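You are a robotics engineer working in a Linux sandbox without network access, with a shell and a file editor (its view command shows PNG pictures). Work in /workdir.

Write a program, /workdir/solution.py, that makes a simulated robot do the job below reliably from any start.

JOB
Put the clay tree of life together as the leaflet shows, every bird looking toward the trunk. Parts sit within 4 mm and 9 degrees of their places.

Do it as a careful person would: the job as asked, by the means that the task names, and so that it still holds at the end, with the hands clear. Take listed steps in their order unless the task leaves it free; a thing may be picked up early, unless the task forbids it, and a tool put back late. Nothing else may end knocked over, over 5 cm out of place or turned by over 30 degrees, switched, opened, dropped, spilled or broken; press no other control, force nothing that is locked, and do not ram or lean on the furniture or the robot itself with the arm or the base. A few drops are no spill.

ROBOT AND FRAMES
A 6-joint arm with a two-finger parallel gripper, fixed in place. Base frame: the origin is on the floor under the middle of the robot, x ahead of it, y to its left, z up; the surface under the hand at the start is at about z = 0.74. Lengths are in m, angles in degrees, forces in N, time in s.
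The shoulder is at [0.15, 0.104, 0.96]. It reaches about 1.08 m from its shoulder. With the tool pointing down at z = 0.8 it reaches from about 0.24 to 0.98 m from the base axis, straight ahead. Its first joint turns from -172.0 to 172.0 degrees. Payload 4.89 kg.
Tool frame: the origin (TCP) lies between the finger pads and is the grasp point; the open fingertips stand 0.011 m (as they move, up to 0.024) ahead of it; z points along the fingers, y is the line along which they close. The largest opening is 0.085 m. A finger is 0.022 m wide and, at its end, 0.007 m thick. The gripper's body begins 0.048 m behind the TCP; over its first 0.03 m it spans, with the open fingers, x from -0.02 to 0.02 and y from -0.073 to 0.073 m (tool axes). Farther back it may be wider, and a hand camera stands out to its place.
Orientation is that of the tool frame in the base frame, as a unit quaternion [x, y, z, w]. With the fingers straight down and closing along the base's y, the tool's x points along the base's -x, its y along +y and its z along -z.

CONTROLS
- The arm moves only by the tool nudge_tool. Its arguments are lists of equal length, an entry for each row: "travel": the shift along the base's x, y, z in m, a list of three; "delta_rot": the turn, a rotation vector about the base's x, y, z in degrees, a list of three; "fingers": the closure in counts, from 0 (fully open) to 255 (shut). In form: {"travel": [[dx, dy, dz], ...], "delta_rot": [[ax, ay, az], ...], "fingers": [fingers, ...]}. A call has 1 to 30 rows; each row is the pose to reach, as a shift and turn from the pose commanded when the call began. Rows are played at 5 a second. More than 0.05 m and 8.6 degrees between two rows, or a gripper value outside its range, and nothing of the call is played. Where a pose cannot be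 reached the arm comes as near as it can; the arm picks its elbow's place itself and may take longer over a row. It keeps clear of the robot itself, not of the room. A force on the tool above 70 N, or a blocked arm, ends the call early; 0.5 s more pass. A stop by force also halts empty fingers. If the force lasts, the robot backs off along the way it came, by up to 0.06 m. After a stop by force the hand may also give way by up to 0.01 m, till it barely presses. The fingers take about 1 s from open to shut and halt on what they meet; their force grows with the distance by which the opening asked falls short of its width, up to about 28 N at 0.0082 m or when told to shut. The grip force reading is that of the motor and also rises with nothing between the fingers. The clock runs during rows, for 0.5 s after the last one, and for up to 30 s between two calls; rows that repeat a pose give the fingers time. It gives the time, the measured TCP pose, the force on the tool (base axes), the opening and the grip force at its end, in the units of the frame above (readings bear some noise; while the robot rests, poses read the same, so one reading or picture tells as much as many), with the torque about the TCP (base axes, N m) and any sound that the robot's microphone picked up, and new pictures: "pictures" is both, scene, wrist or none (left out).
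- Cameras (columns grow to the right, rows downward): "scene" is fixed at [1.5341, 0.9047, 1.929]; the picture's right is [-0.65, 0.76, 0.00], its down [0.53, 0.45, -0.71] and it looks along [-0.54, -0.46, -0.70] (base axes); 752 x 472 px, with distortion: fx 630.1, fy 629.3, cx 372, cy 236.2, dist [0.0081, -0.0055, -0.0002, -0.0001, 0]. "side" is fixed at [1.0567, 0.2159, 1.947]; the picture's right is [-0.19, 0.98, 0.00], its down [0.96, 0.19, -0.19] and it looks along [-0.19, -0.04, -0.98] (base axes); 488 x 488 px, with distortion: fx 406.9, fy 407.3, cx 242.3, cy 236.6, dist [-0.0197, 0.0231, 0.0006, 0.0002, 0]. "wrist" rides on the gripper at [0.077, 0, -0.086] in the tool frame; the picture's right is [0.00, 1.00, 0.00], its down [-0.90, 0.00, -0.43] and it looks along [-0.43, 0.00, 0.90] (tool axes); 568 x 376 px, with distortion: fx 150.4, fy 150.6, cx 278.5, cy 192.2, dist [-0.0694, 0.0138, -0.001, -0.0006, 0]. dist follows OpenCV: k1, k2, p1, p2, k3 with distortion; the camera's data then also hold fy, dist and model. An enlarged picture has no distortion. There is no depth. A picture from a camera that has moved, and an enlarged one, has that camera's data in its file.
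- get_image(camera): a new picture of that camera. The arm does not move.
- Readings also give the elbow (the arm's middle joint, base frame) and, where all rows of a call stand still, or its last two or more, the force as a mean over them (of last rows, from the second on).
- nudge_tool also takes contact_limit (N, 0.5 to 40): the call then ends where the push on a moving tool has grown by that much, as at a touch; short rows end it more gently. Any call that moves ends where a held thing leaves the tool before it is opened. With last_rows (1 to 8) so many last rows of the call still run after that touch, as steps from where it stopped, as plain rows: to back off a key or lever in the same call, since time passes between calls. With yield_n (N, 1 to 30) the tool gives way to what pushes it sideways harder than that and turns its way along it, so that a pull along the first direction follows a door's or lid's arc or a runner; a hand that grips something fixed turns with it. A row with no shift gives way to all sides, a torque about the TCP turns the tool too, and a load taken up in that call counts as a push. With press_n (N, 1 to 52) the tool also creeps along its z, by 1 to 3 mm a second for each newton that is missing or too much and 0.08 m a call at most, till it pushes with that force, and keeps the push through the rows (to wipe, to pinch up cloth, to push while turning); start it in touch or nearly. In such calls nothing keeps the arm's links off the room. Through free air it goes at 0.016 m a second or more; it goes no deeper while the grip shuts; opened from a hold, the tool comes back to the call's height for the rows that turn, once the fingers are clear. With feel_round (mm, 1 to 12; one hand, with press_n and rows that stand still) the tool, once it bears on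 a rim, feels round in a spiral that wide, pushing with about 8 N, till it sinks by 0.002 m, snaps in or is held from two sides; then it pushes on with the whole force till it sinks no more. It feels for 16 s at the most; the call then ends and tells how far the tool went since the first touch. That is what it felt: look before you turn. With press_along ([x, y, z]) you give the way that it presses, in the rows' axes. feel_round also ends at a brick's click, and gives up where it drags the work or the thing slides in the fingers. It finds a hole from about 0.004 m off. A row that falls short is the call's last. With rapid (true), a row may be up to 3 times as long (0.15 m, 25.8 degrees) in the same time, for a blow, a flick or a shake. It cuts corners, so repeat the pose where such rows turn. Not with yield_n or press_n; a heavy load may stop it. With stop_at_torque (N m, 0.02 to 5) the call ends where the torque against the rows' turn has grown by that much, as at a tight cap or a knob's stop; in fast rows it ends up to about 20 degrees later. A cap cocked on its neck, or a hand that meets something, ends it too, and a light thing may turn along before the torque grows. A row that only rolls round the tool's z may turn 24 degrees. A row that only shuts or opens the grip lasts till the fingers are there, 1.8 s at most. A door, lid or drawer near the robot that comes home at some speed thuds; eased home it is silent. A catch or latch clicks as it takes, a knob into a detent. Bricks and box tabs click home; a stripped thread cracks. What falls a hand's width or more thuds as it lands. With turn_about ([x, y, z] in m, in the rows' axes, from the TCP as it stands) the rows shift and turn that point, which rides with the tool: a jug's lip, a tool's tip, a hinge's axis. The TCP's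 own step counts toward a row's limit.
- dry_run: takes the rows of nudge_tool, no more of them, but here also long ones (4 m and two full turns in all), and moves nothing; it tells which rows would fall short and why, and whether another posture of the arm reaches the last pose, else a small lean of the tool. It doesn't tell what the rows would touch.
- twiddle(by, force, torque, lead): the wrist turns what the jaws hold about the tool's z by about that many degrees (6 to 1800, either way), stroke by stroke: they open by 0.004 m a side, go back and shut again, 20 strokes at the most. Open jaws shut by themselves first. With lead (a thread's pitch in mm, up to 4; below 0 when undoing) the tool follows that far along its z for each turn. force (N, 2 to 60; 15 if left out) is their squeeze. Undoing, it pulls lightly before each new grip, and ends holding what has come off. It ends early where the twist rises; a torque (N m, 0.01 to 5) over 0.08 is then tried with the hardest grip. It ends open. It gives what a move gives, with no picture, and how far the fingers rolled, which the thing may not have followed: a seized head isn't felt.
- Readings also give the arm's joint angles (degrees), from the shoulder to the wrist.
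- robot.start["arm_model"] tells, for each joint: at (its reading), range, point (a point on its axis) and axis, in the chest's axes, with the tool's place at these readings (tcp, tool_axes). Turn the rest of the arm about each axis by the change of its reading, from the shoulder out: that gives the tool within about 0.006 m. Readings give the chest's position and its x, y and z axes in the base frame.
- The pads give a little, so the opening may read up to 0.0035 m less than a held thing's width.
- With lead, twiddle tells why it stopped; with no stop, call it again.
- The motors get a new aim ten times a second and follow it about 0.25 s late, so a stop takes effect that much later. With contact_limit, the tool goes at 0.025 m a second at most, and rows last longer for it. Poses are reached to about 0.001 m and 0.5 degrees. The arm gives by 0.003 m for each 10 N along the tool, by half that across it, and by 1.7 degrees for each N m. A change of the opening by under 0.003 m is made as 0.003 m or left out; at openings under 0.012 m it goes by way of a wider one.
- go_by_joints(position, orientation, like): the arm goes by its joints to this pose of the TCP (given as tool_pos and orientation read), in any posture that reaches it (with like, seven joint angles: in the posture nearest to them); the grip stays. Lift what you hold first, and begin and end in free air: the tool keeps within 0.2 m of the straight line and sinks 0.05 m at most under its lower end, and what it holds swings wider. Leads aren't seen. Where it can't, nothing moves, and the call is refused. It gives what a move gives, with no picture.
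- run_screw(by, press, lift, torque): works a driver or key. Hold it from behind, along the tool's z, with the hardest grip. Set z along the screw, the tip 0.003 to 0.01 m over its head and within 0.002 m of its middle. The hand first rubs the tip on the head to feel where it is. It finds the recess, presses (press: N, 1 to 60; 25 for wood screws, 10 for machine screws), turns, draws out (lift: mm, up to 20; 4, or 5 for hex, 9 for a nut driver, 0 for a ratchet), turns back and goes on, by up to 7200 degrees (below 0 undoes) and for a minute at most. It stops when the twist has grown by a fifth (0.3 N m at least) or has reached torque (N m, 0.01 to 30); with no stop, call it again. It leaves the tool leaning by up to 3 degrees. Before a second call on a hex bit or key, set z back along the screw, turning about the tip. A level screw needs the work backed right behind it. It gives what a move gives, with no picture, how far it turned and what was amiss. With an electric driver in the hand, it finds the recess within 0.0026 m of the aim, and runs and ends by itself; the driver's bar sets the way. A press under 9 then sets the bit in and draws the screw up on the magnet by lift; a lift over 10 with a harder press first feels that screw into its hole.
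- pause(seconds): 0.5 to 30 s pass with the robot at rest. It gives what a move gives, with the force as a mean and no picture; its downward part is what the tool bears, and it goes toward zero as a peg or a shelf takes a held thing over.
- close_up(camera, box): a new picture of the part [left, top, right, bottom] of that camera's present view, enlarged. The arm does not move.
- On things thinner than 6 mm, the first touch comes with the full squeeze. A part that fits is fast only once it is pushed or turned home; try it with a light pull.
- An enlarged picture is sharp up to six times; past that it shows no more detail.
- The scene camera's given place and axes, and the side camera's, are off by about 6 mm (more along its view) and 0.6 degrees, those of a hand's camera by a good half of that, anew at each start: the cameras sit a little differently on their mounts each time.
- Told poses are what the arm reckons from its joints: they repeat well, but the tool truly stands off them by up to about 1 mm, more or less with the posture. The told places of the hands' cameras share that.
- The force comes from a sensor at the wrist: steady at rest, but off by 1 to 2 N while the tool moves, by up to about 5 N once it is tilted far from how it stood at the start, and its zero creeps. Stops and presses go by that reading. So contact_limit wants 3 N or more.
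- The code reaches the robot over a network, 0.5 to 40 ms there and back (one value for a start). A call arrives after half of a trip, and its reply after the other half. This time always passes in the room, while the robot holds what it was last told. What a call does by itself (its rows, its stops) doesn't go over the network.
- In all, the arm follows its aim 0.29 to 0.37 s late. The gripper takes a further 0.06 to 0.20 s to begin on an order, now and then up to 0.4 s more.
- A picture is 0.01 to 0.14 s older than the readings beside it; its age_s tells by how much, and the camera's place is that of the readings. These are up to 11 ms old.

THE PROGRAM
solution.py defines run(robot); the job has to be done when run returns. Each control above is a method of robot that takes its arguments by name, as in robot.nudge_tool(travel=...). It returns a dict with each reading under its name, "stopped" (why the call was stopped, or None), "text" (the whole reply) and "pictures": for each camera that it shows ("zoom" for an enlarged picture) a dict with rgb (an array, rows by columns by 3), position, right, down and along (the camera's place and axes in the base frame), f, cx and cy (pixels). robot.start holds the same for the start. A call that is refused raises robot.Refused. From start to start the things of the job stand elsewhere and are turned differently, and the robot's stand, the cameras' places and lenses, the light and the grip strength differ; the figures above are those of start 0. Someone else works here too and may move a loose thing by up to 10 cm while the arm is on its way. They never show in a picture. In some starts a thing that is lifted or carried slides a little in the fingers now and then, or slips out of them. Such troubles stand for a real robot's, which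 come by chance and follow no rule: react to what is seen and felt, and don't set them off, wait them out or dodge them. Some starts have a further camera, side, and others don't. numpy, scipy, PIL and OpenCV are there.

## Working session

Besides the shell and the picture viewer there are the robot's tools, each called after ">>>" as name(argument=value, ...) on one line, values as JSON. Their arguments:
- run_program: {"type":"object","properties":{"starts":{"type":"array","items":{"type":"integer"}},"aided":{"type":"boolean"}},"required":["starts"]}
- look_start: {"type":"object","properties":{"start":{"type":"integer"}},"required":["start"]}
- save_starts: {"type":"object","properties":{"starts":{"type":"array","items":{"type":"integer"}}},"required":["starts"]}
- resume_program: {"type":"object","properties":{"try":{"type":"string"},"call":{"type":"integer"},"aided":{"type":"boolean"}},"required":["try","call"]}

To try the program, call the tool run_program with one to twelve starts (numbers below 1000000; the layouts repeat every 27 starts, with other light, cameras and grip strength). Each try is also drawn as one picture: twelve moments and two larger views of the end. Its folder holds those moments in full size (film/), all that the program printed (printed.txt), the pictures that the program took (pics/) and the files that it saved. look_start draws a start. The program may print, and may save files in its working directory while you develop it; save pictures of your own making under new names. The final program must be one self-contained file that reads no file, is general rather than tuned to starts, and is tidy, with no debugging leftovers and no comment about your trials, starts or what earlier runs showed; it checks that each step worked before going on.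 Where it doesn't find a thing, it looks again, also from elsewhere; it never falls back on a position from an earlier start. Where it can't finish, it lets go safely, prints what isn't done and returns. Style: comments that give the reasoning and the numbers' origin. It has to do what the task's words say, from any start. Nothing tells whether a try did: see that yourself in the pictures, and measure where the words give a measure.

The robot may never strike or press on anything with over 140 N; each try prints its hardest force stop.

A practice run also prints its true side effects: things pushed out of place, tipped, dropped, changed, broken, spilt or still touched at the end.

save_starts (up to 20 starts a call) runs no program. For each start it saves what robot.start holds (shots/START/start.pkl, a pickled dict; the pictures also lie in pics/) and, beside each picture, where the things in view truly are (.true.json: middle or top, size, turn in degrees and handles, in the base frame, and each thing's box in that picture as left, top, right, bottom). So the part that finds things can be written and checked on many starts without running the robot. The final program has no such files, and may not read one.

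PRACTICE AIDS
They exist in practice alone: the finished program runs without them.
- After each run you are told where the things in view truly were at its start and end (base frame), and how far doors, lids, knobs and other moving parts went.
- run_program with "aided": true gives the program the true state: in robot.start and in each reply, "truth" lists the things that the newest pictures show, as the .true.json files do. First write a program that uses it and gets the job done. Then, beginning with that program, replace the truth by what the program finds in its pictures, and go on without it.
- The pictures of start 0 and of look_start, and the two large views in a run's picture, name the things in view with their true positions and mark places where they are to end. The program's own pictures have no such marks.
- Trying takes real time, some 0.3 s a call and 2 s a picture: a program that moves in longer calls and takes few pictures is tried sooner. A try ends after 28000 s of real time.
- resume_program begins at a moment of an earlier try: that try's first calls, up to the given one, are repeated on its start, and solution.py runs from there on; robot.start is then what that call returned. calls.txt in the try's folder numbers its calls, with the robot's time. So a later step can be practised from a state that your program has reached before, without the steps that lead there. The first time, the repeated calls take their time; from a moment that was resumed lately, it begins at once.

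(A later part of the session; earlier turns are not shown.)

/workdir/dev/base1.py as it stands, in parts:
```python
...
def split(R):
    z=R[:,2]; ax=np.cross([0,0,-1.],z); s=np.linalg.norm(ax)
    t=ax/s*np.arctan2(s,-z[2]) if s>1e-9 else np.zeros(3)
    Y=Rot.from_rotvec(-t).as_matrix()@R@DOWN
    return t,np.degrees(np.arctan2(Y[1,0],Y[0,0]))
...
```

View /tmp/m.png

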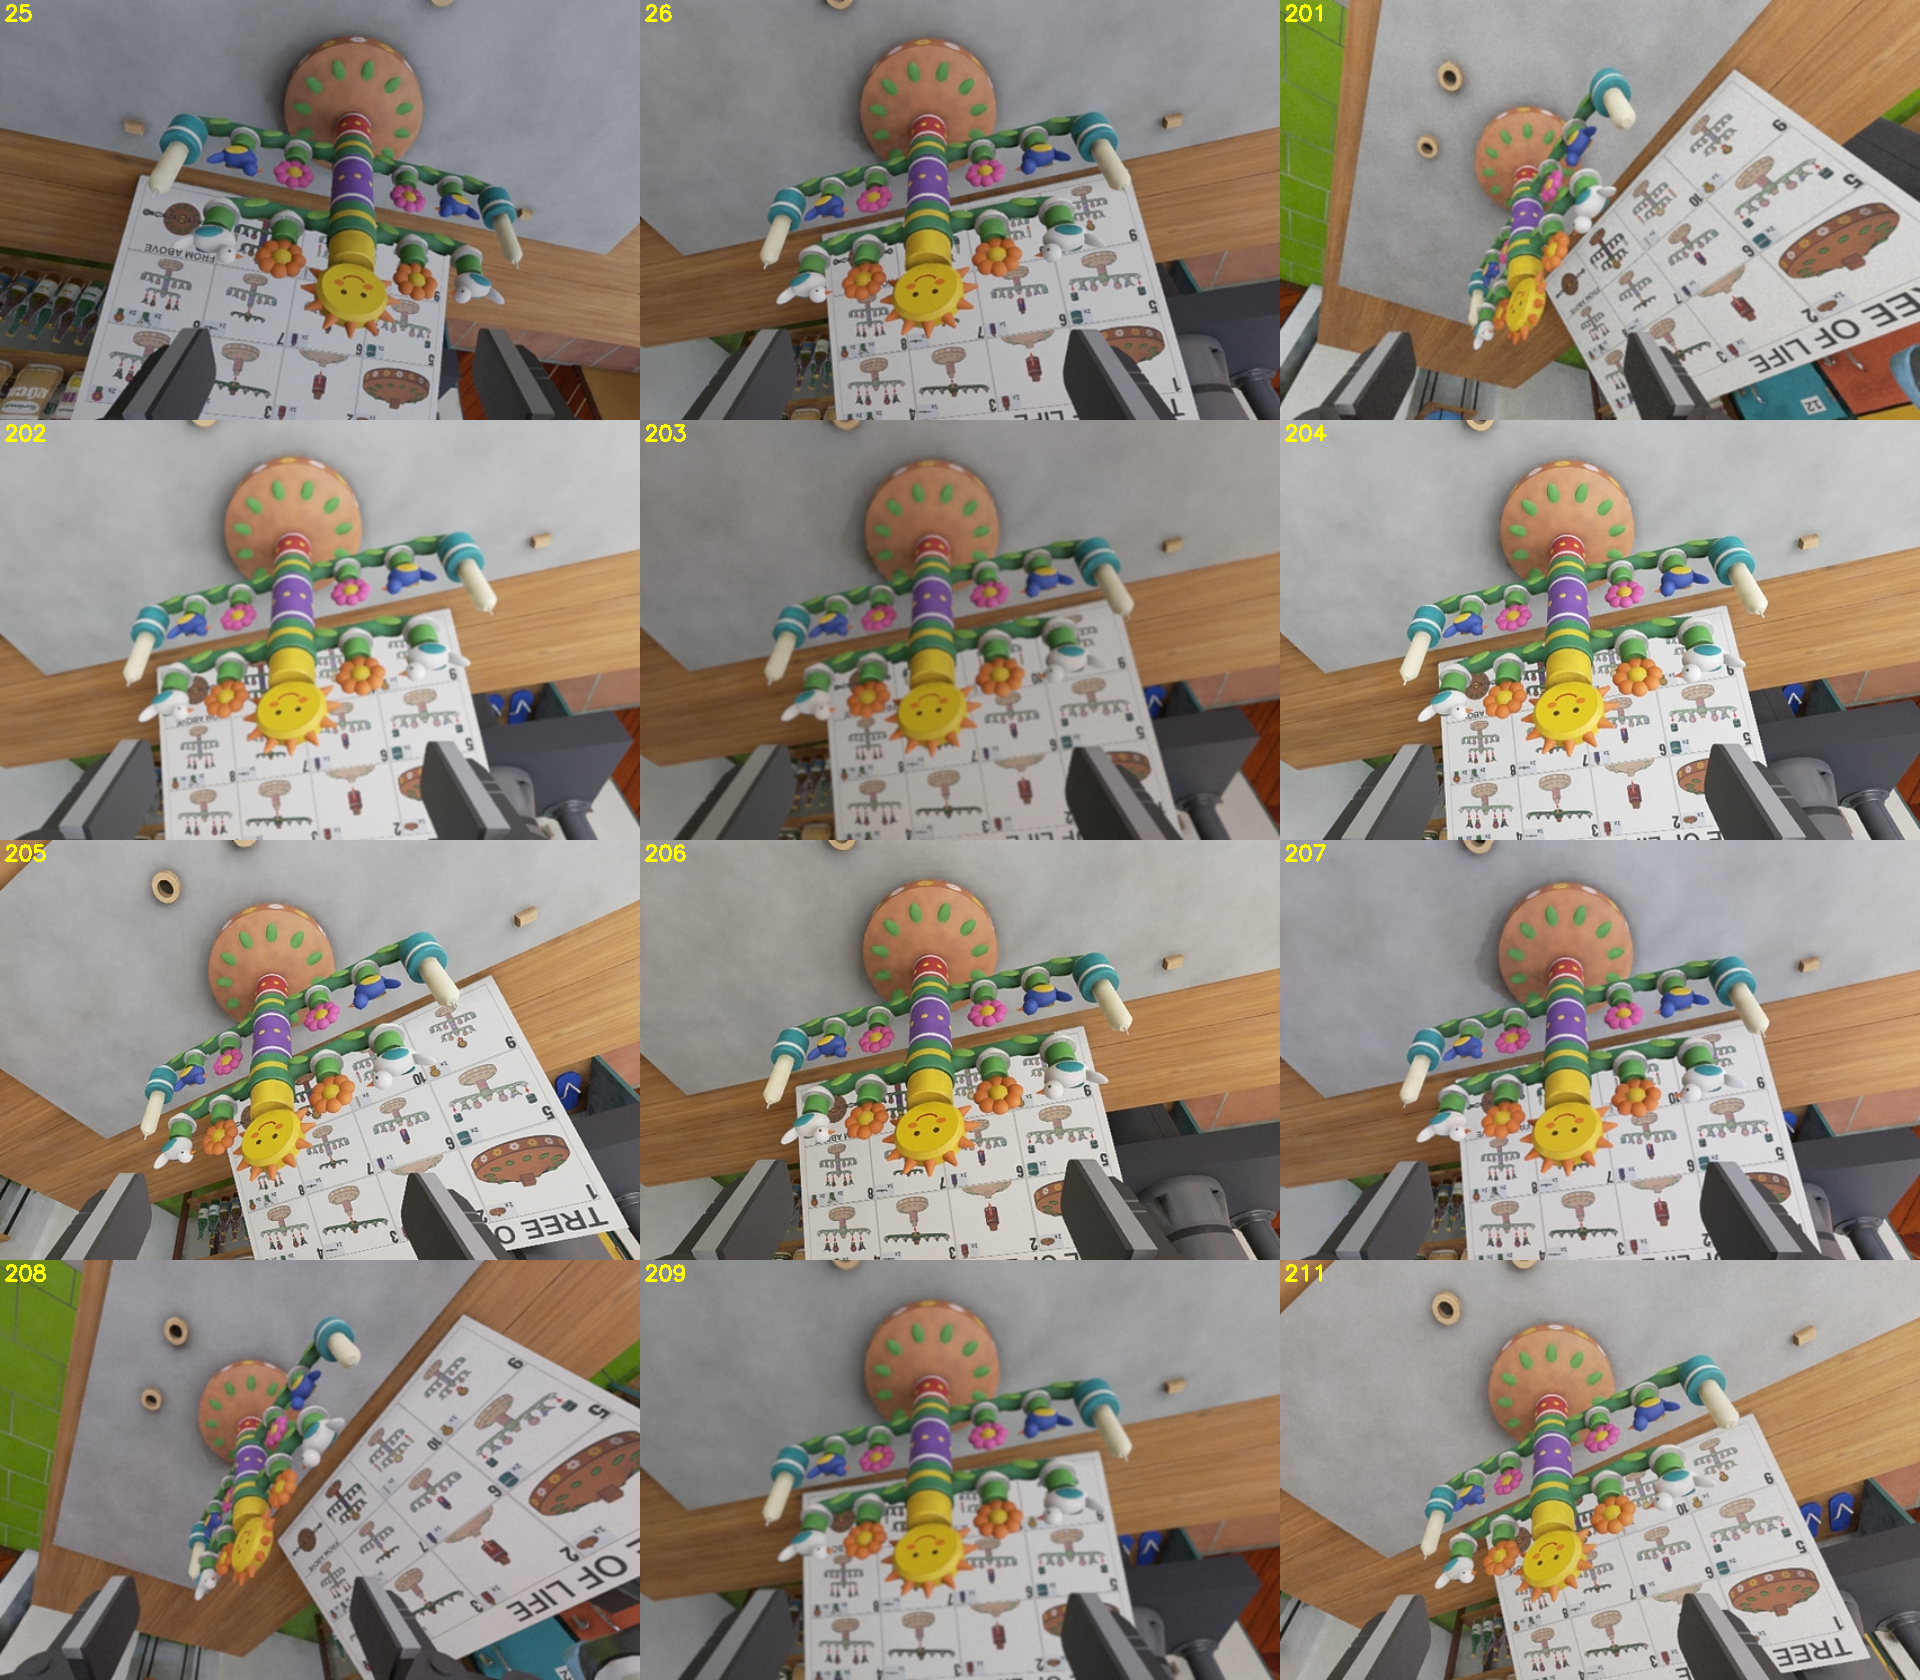

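```bash
cd /workdir/runs; cat > /tmp/chk2.py <<'E'
import numpy as np, glob, cv2
key=lambda p:int(p.split('/')[-1].split('_')[0])
ims=[]
for s in (201,208):
    fs=sorted(glob.glob(f'037_start{s}/pics/*_zoom.png'),key=key)
    im=cv2.resize(cv2.imread(fs[-2]),(900,590)); cv2.putText(im,str(s),(4,20),0,0.7,(0,255,255),2); ims.append(im)
top=np.hstack(ims)
fs=sorted(glob.glob('037_start206/pics/*_zoom.png'),key=key)[9:69]
t=[]
for f in fs:
    im=cv2.resize(cv2.imread(f),(180,130)); cv2.putText(im,str(key(f)),(2,12),0,0.45,(0,0,255),1); t.append(im)
cv2.imwrite('/tmp/m.png',np.vstack([top]+[np.hstack(t[i:i+10]) for i in range(0,60,10)]))
E
python /tmp/chk2.py
```

```text
(no output)
```

View /tmp/m.png

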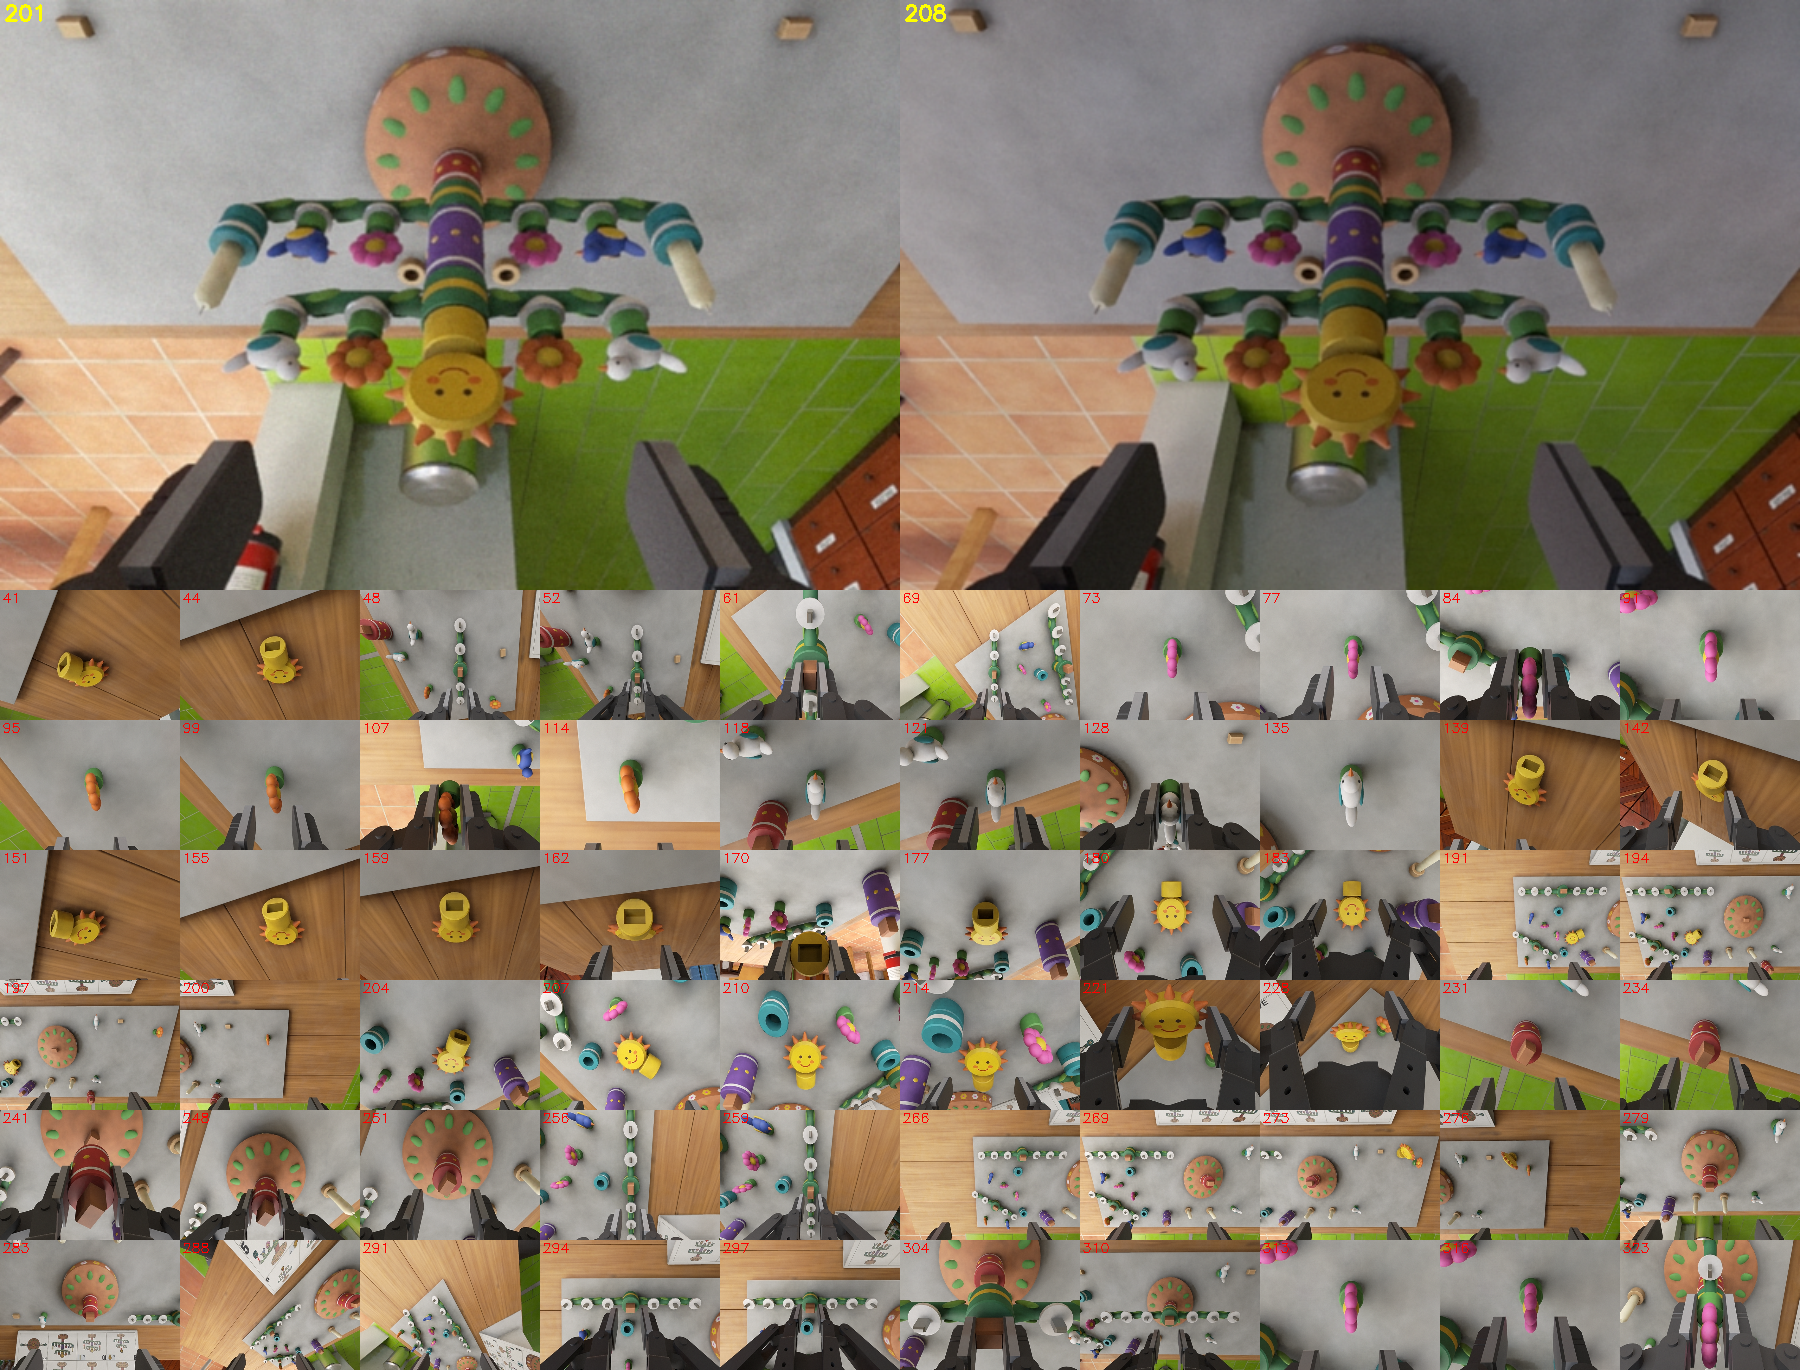

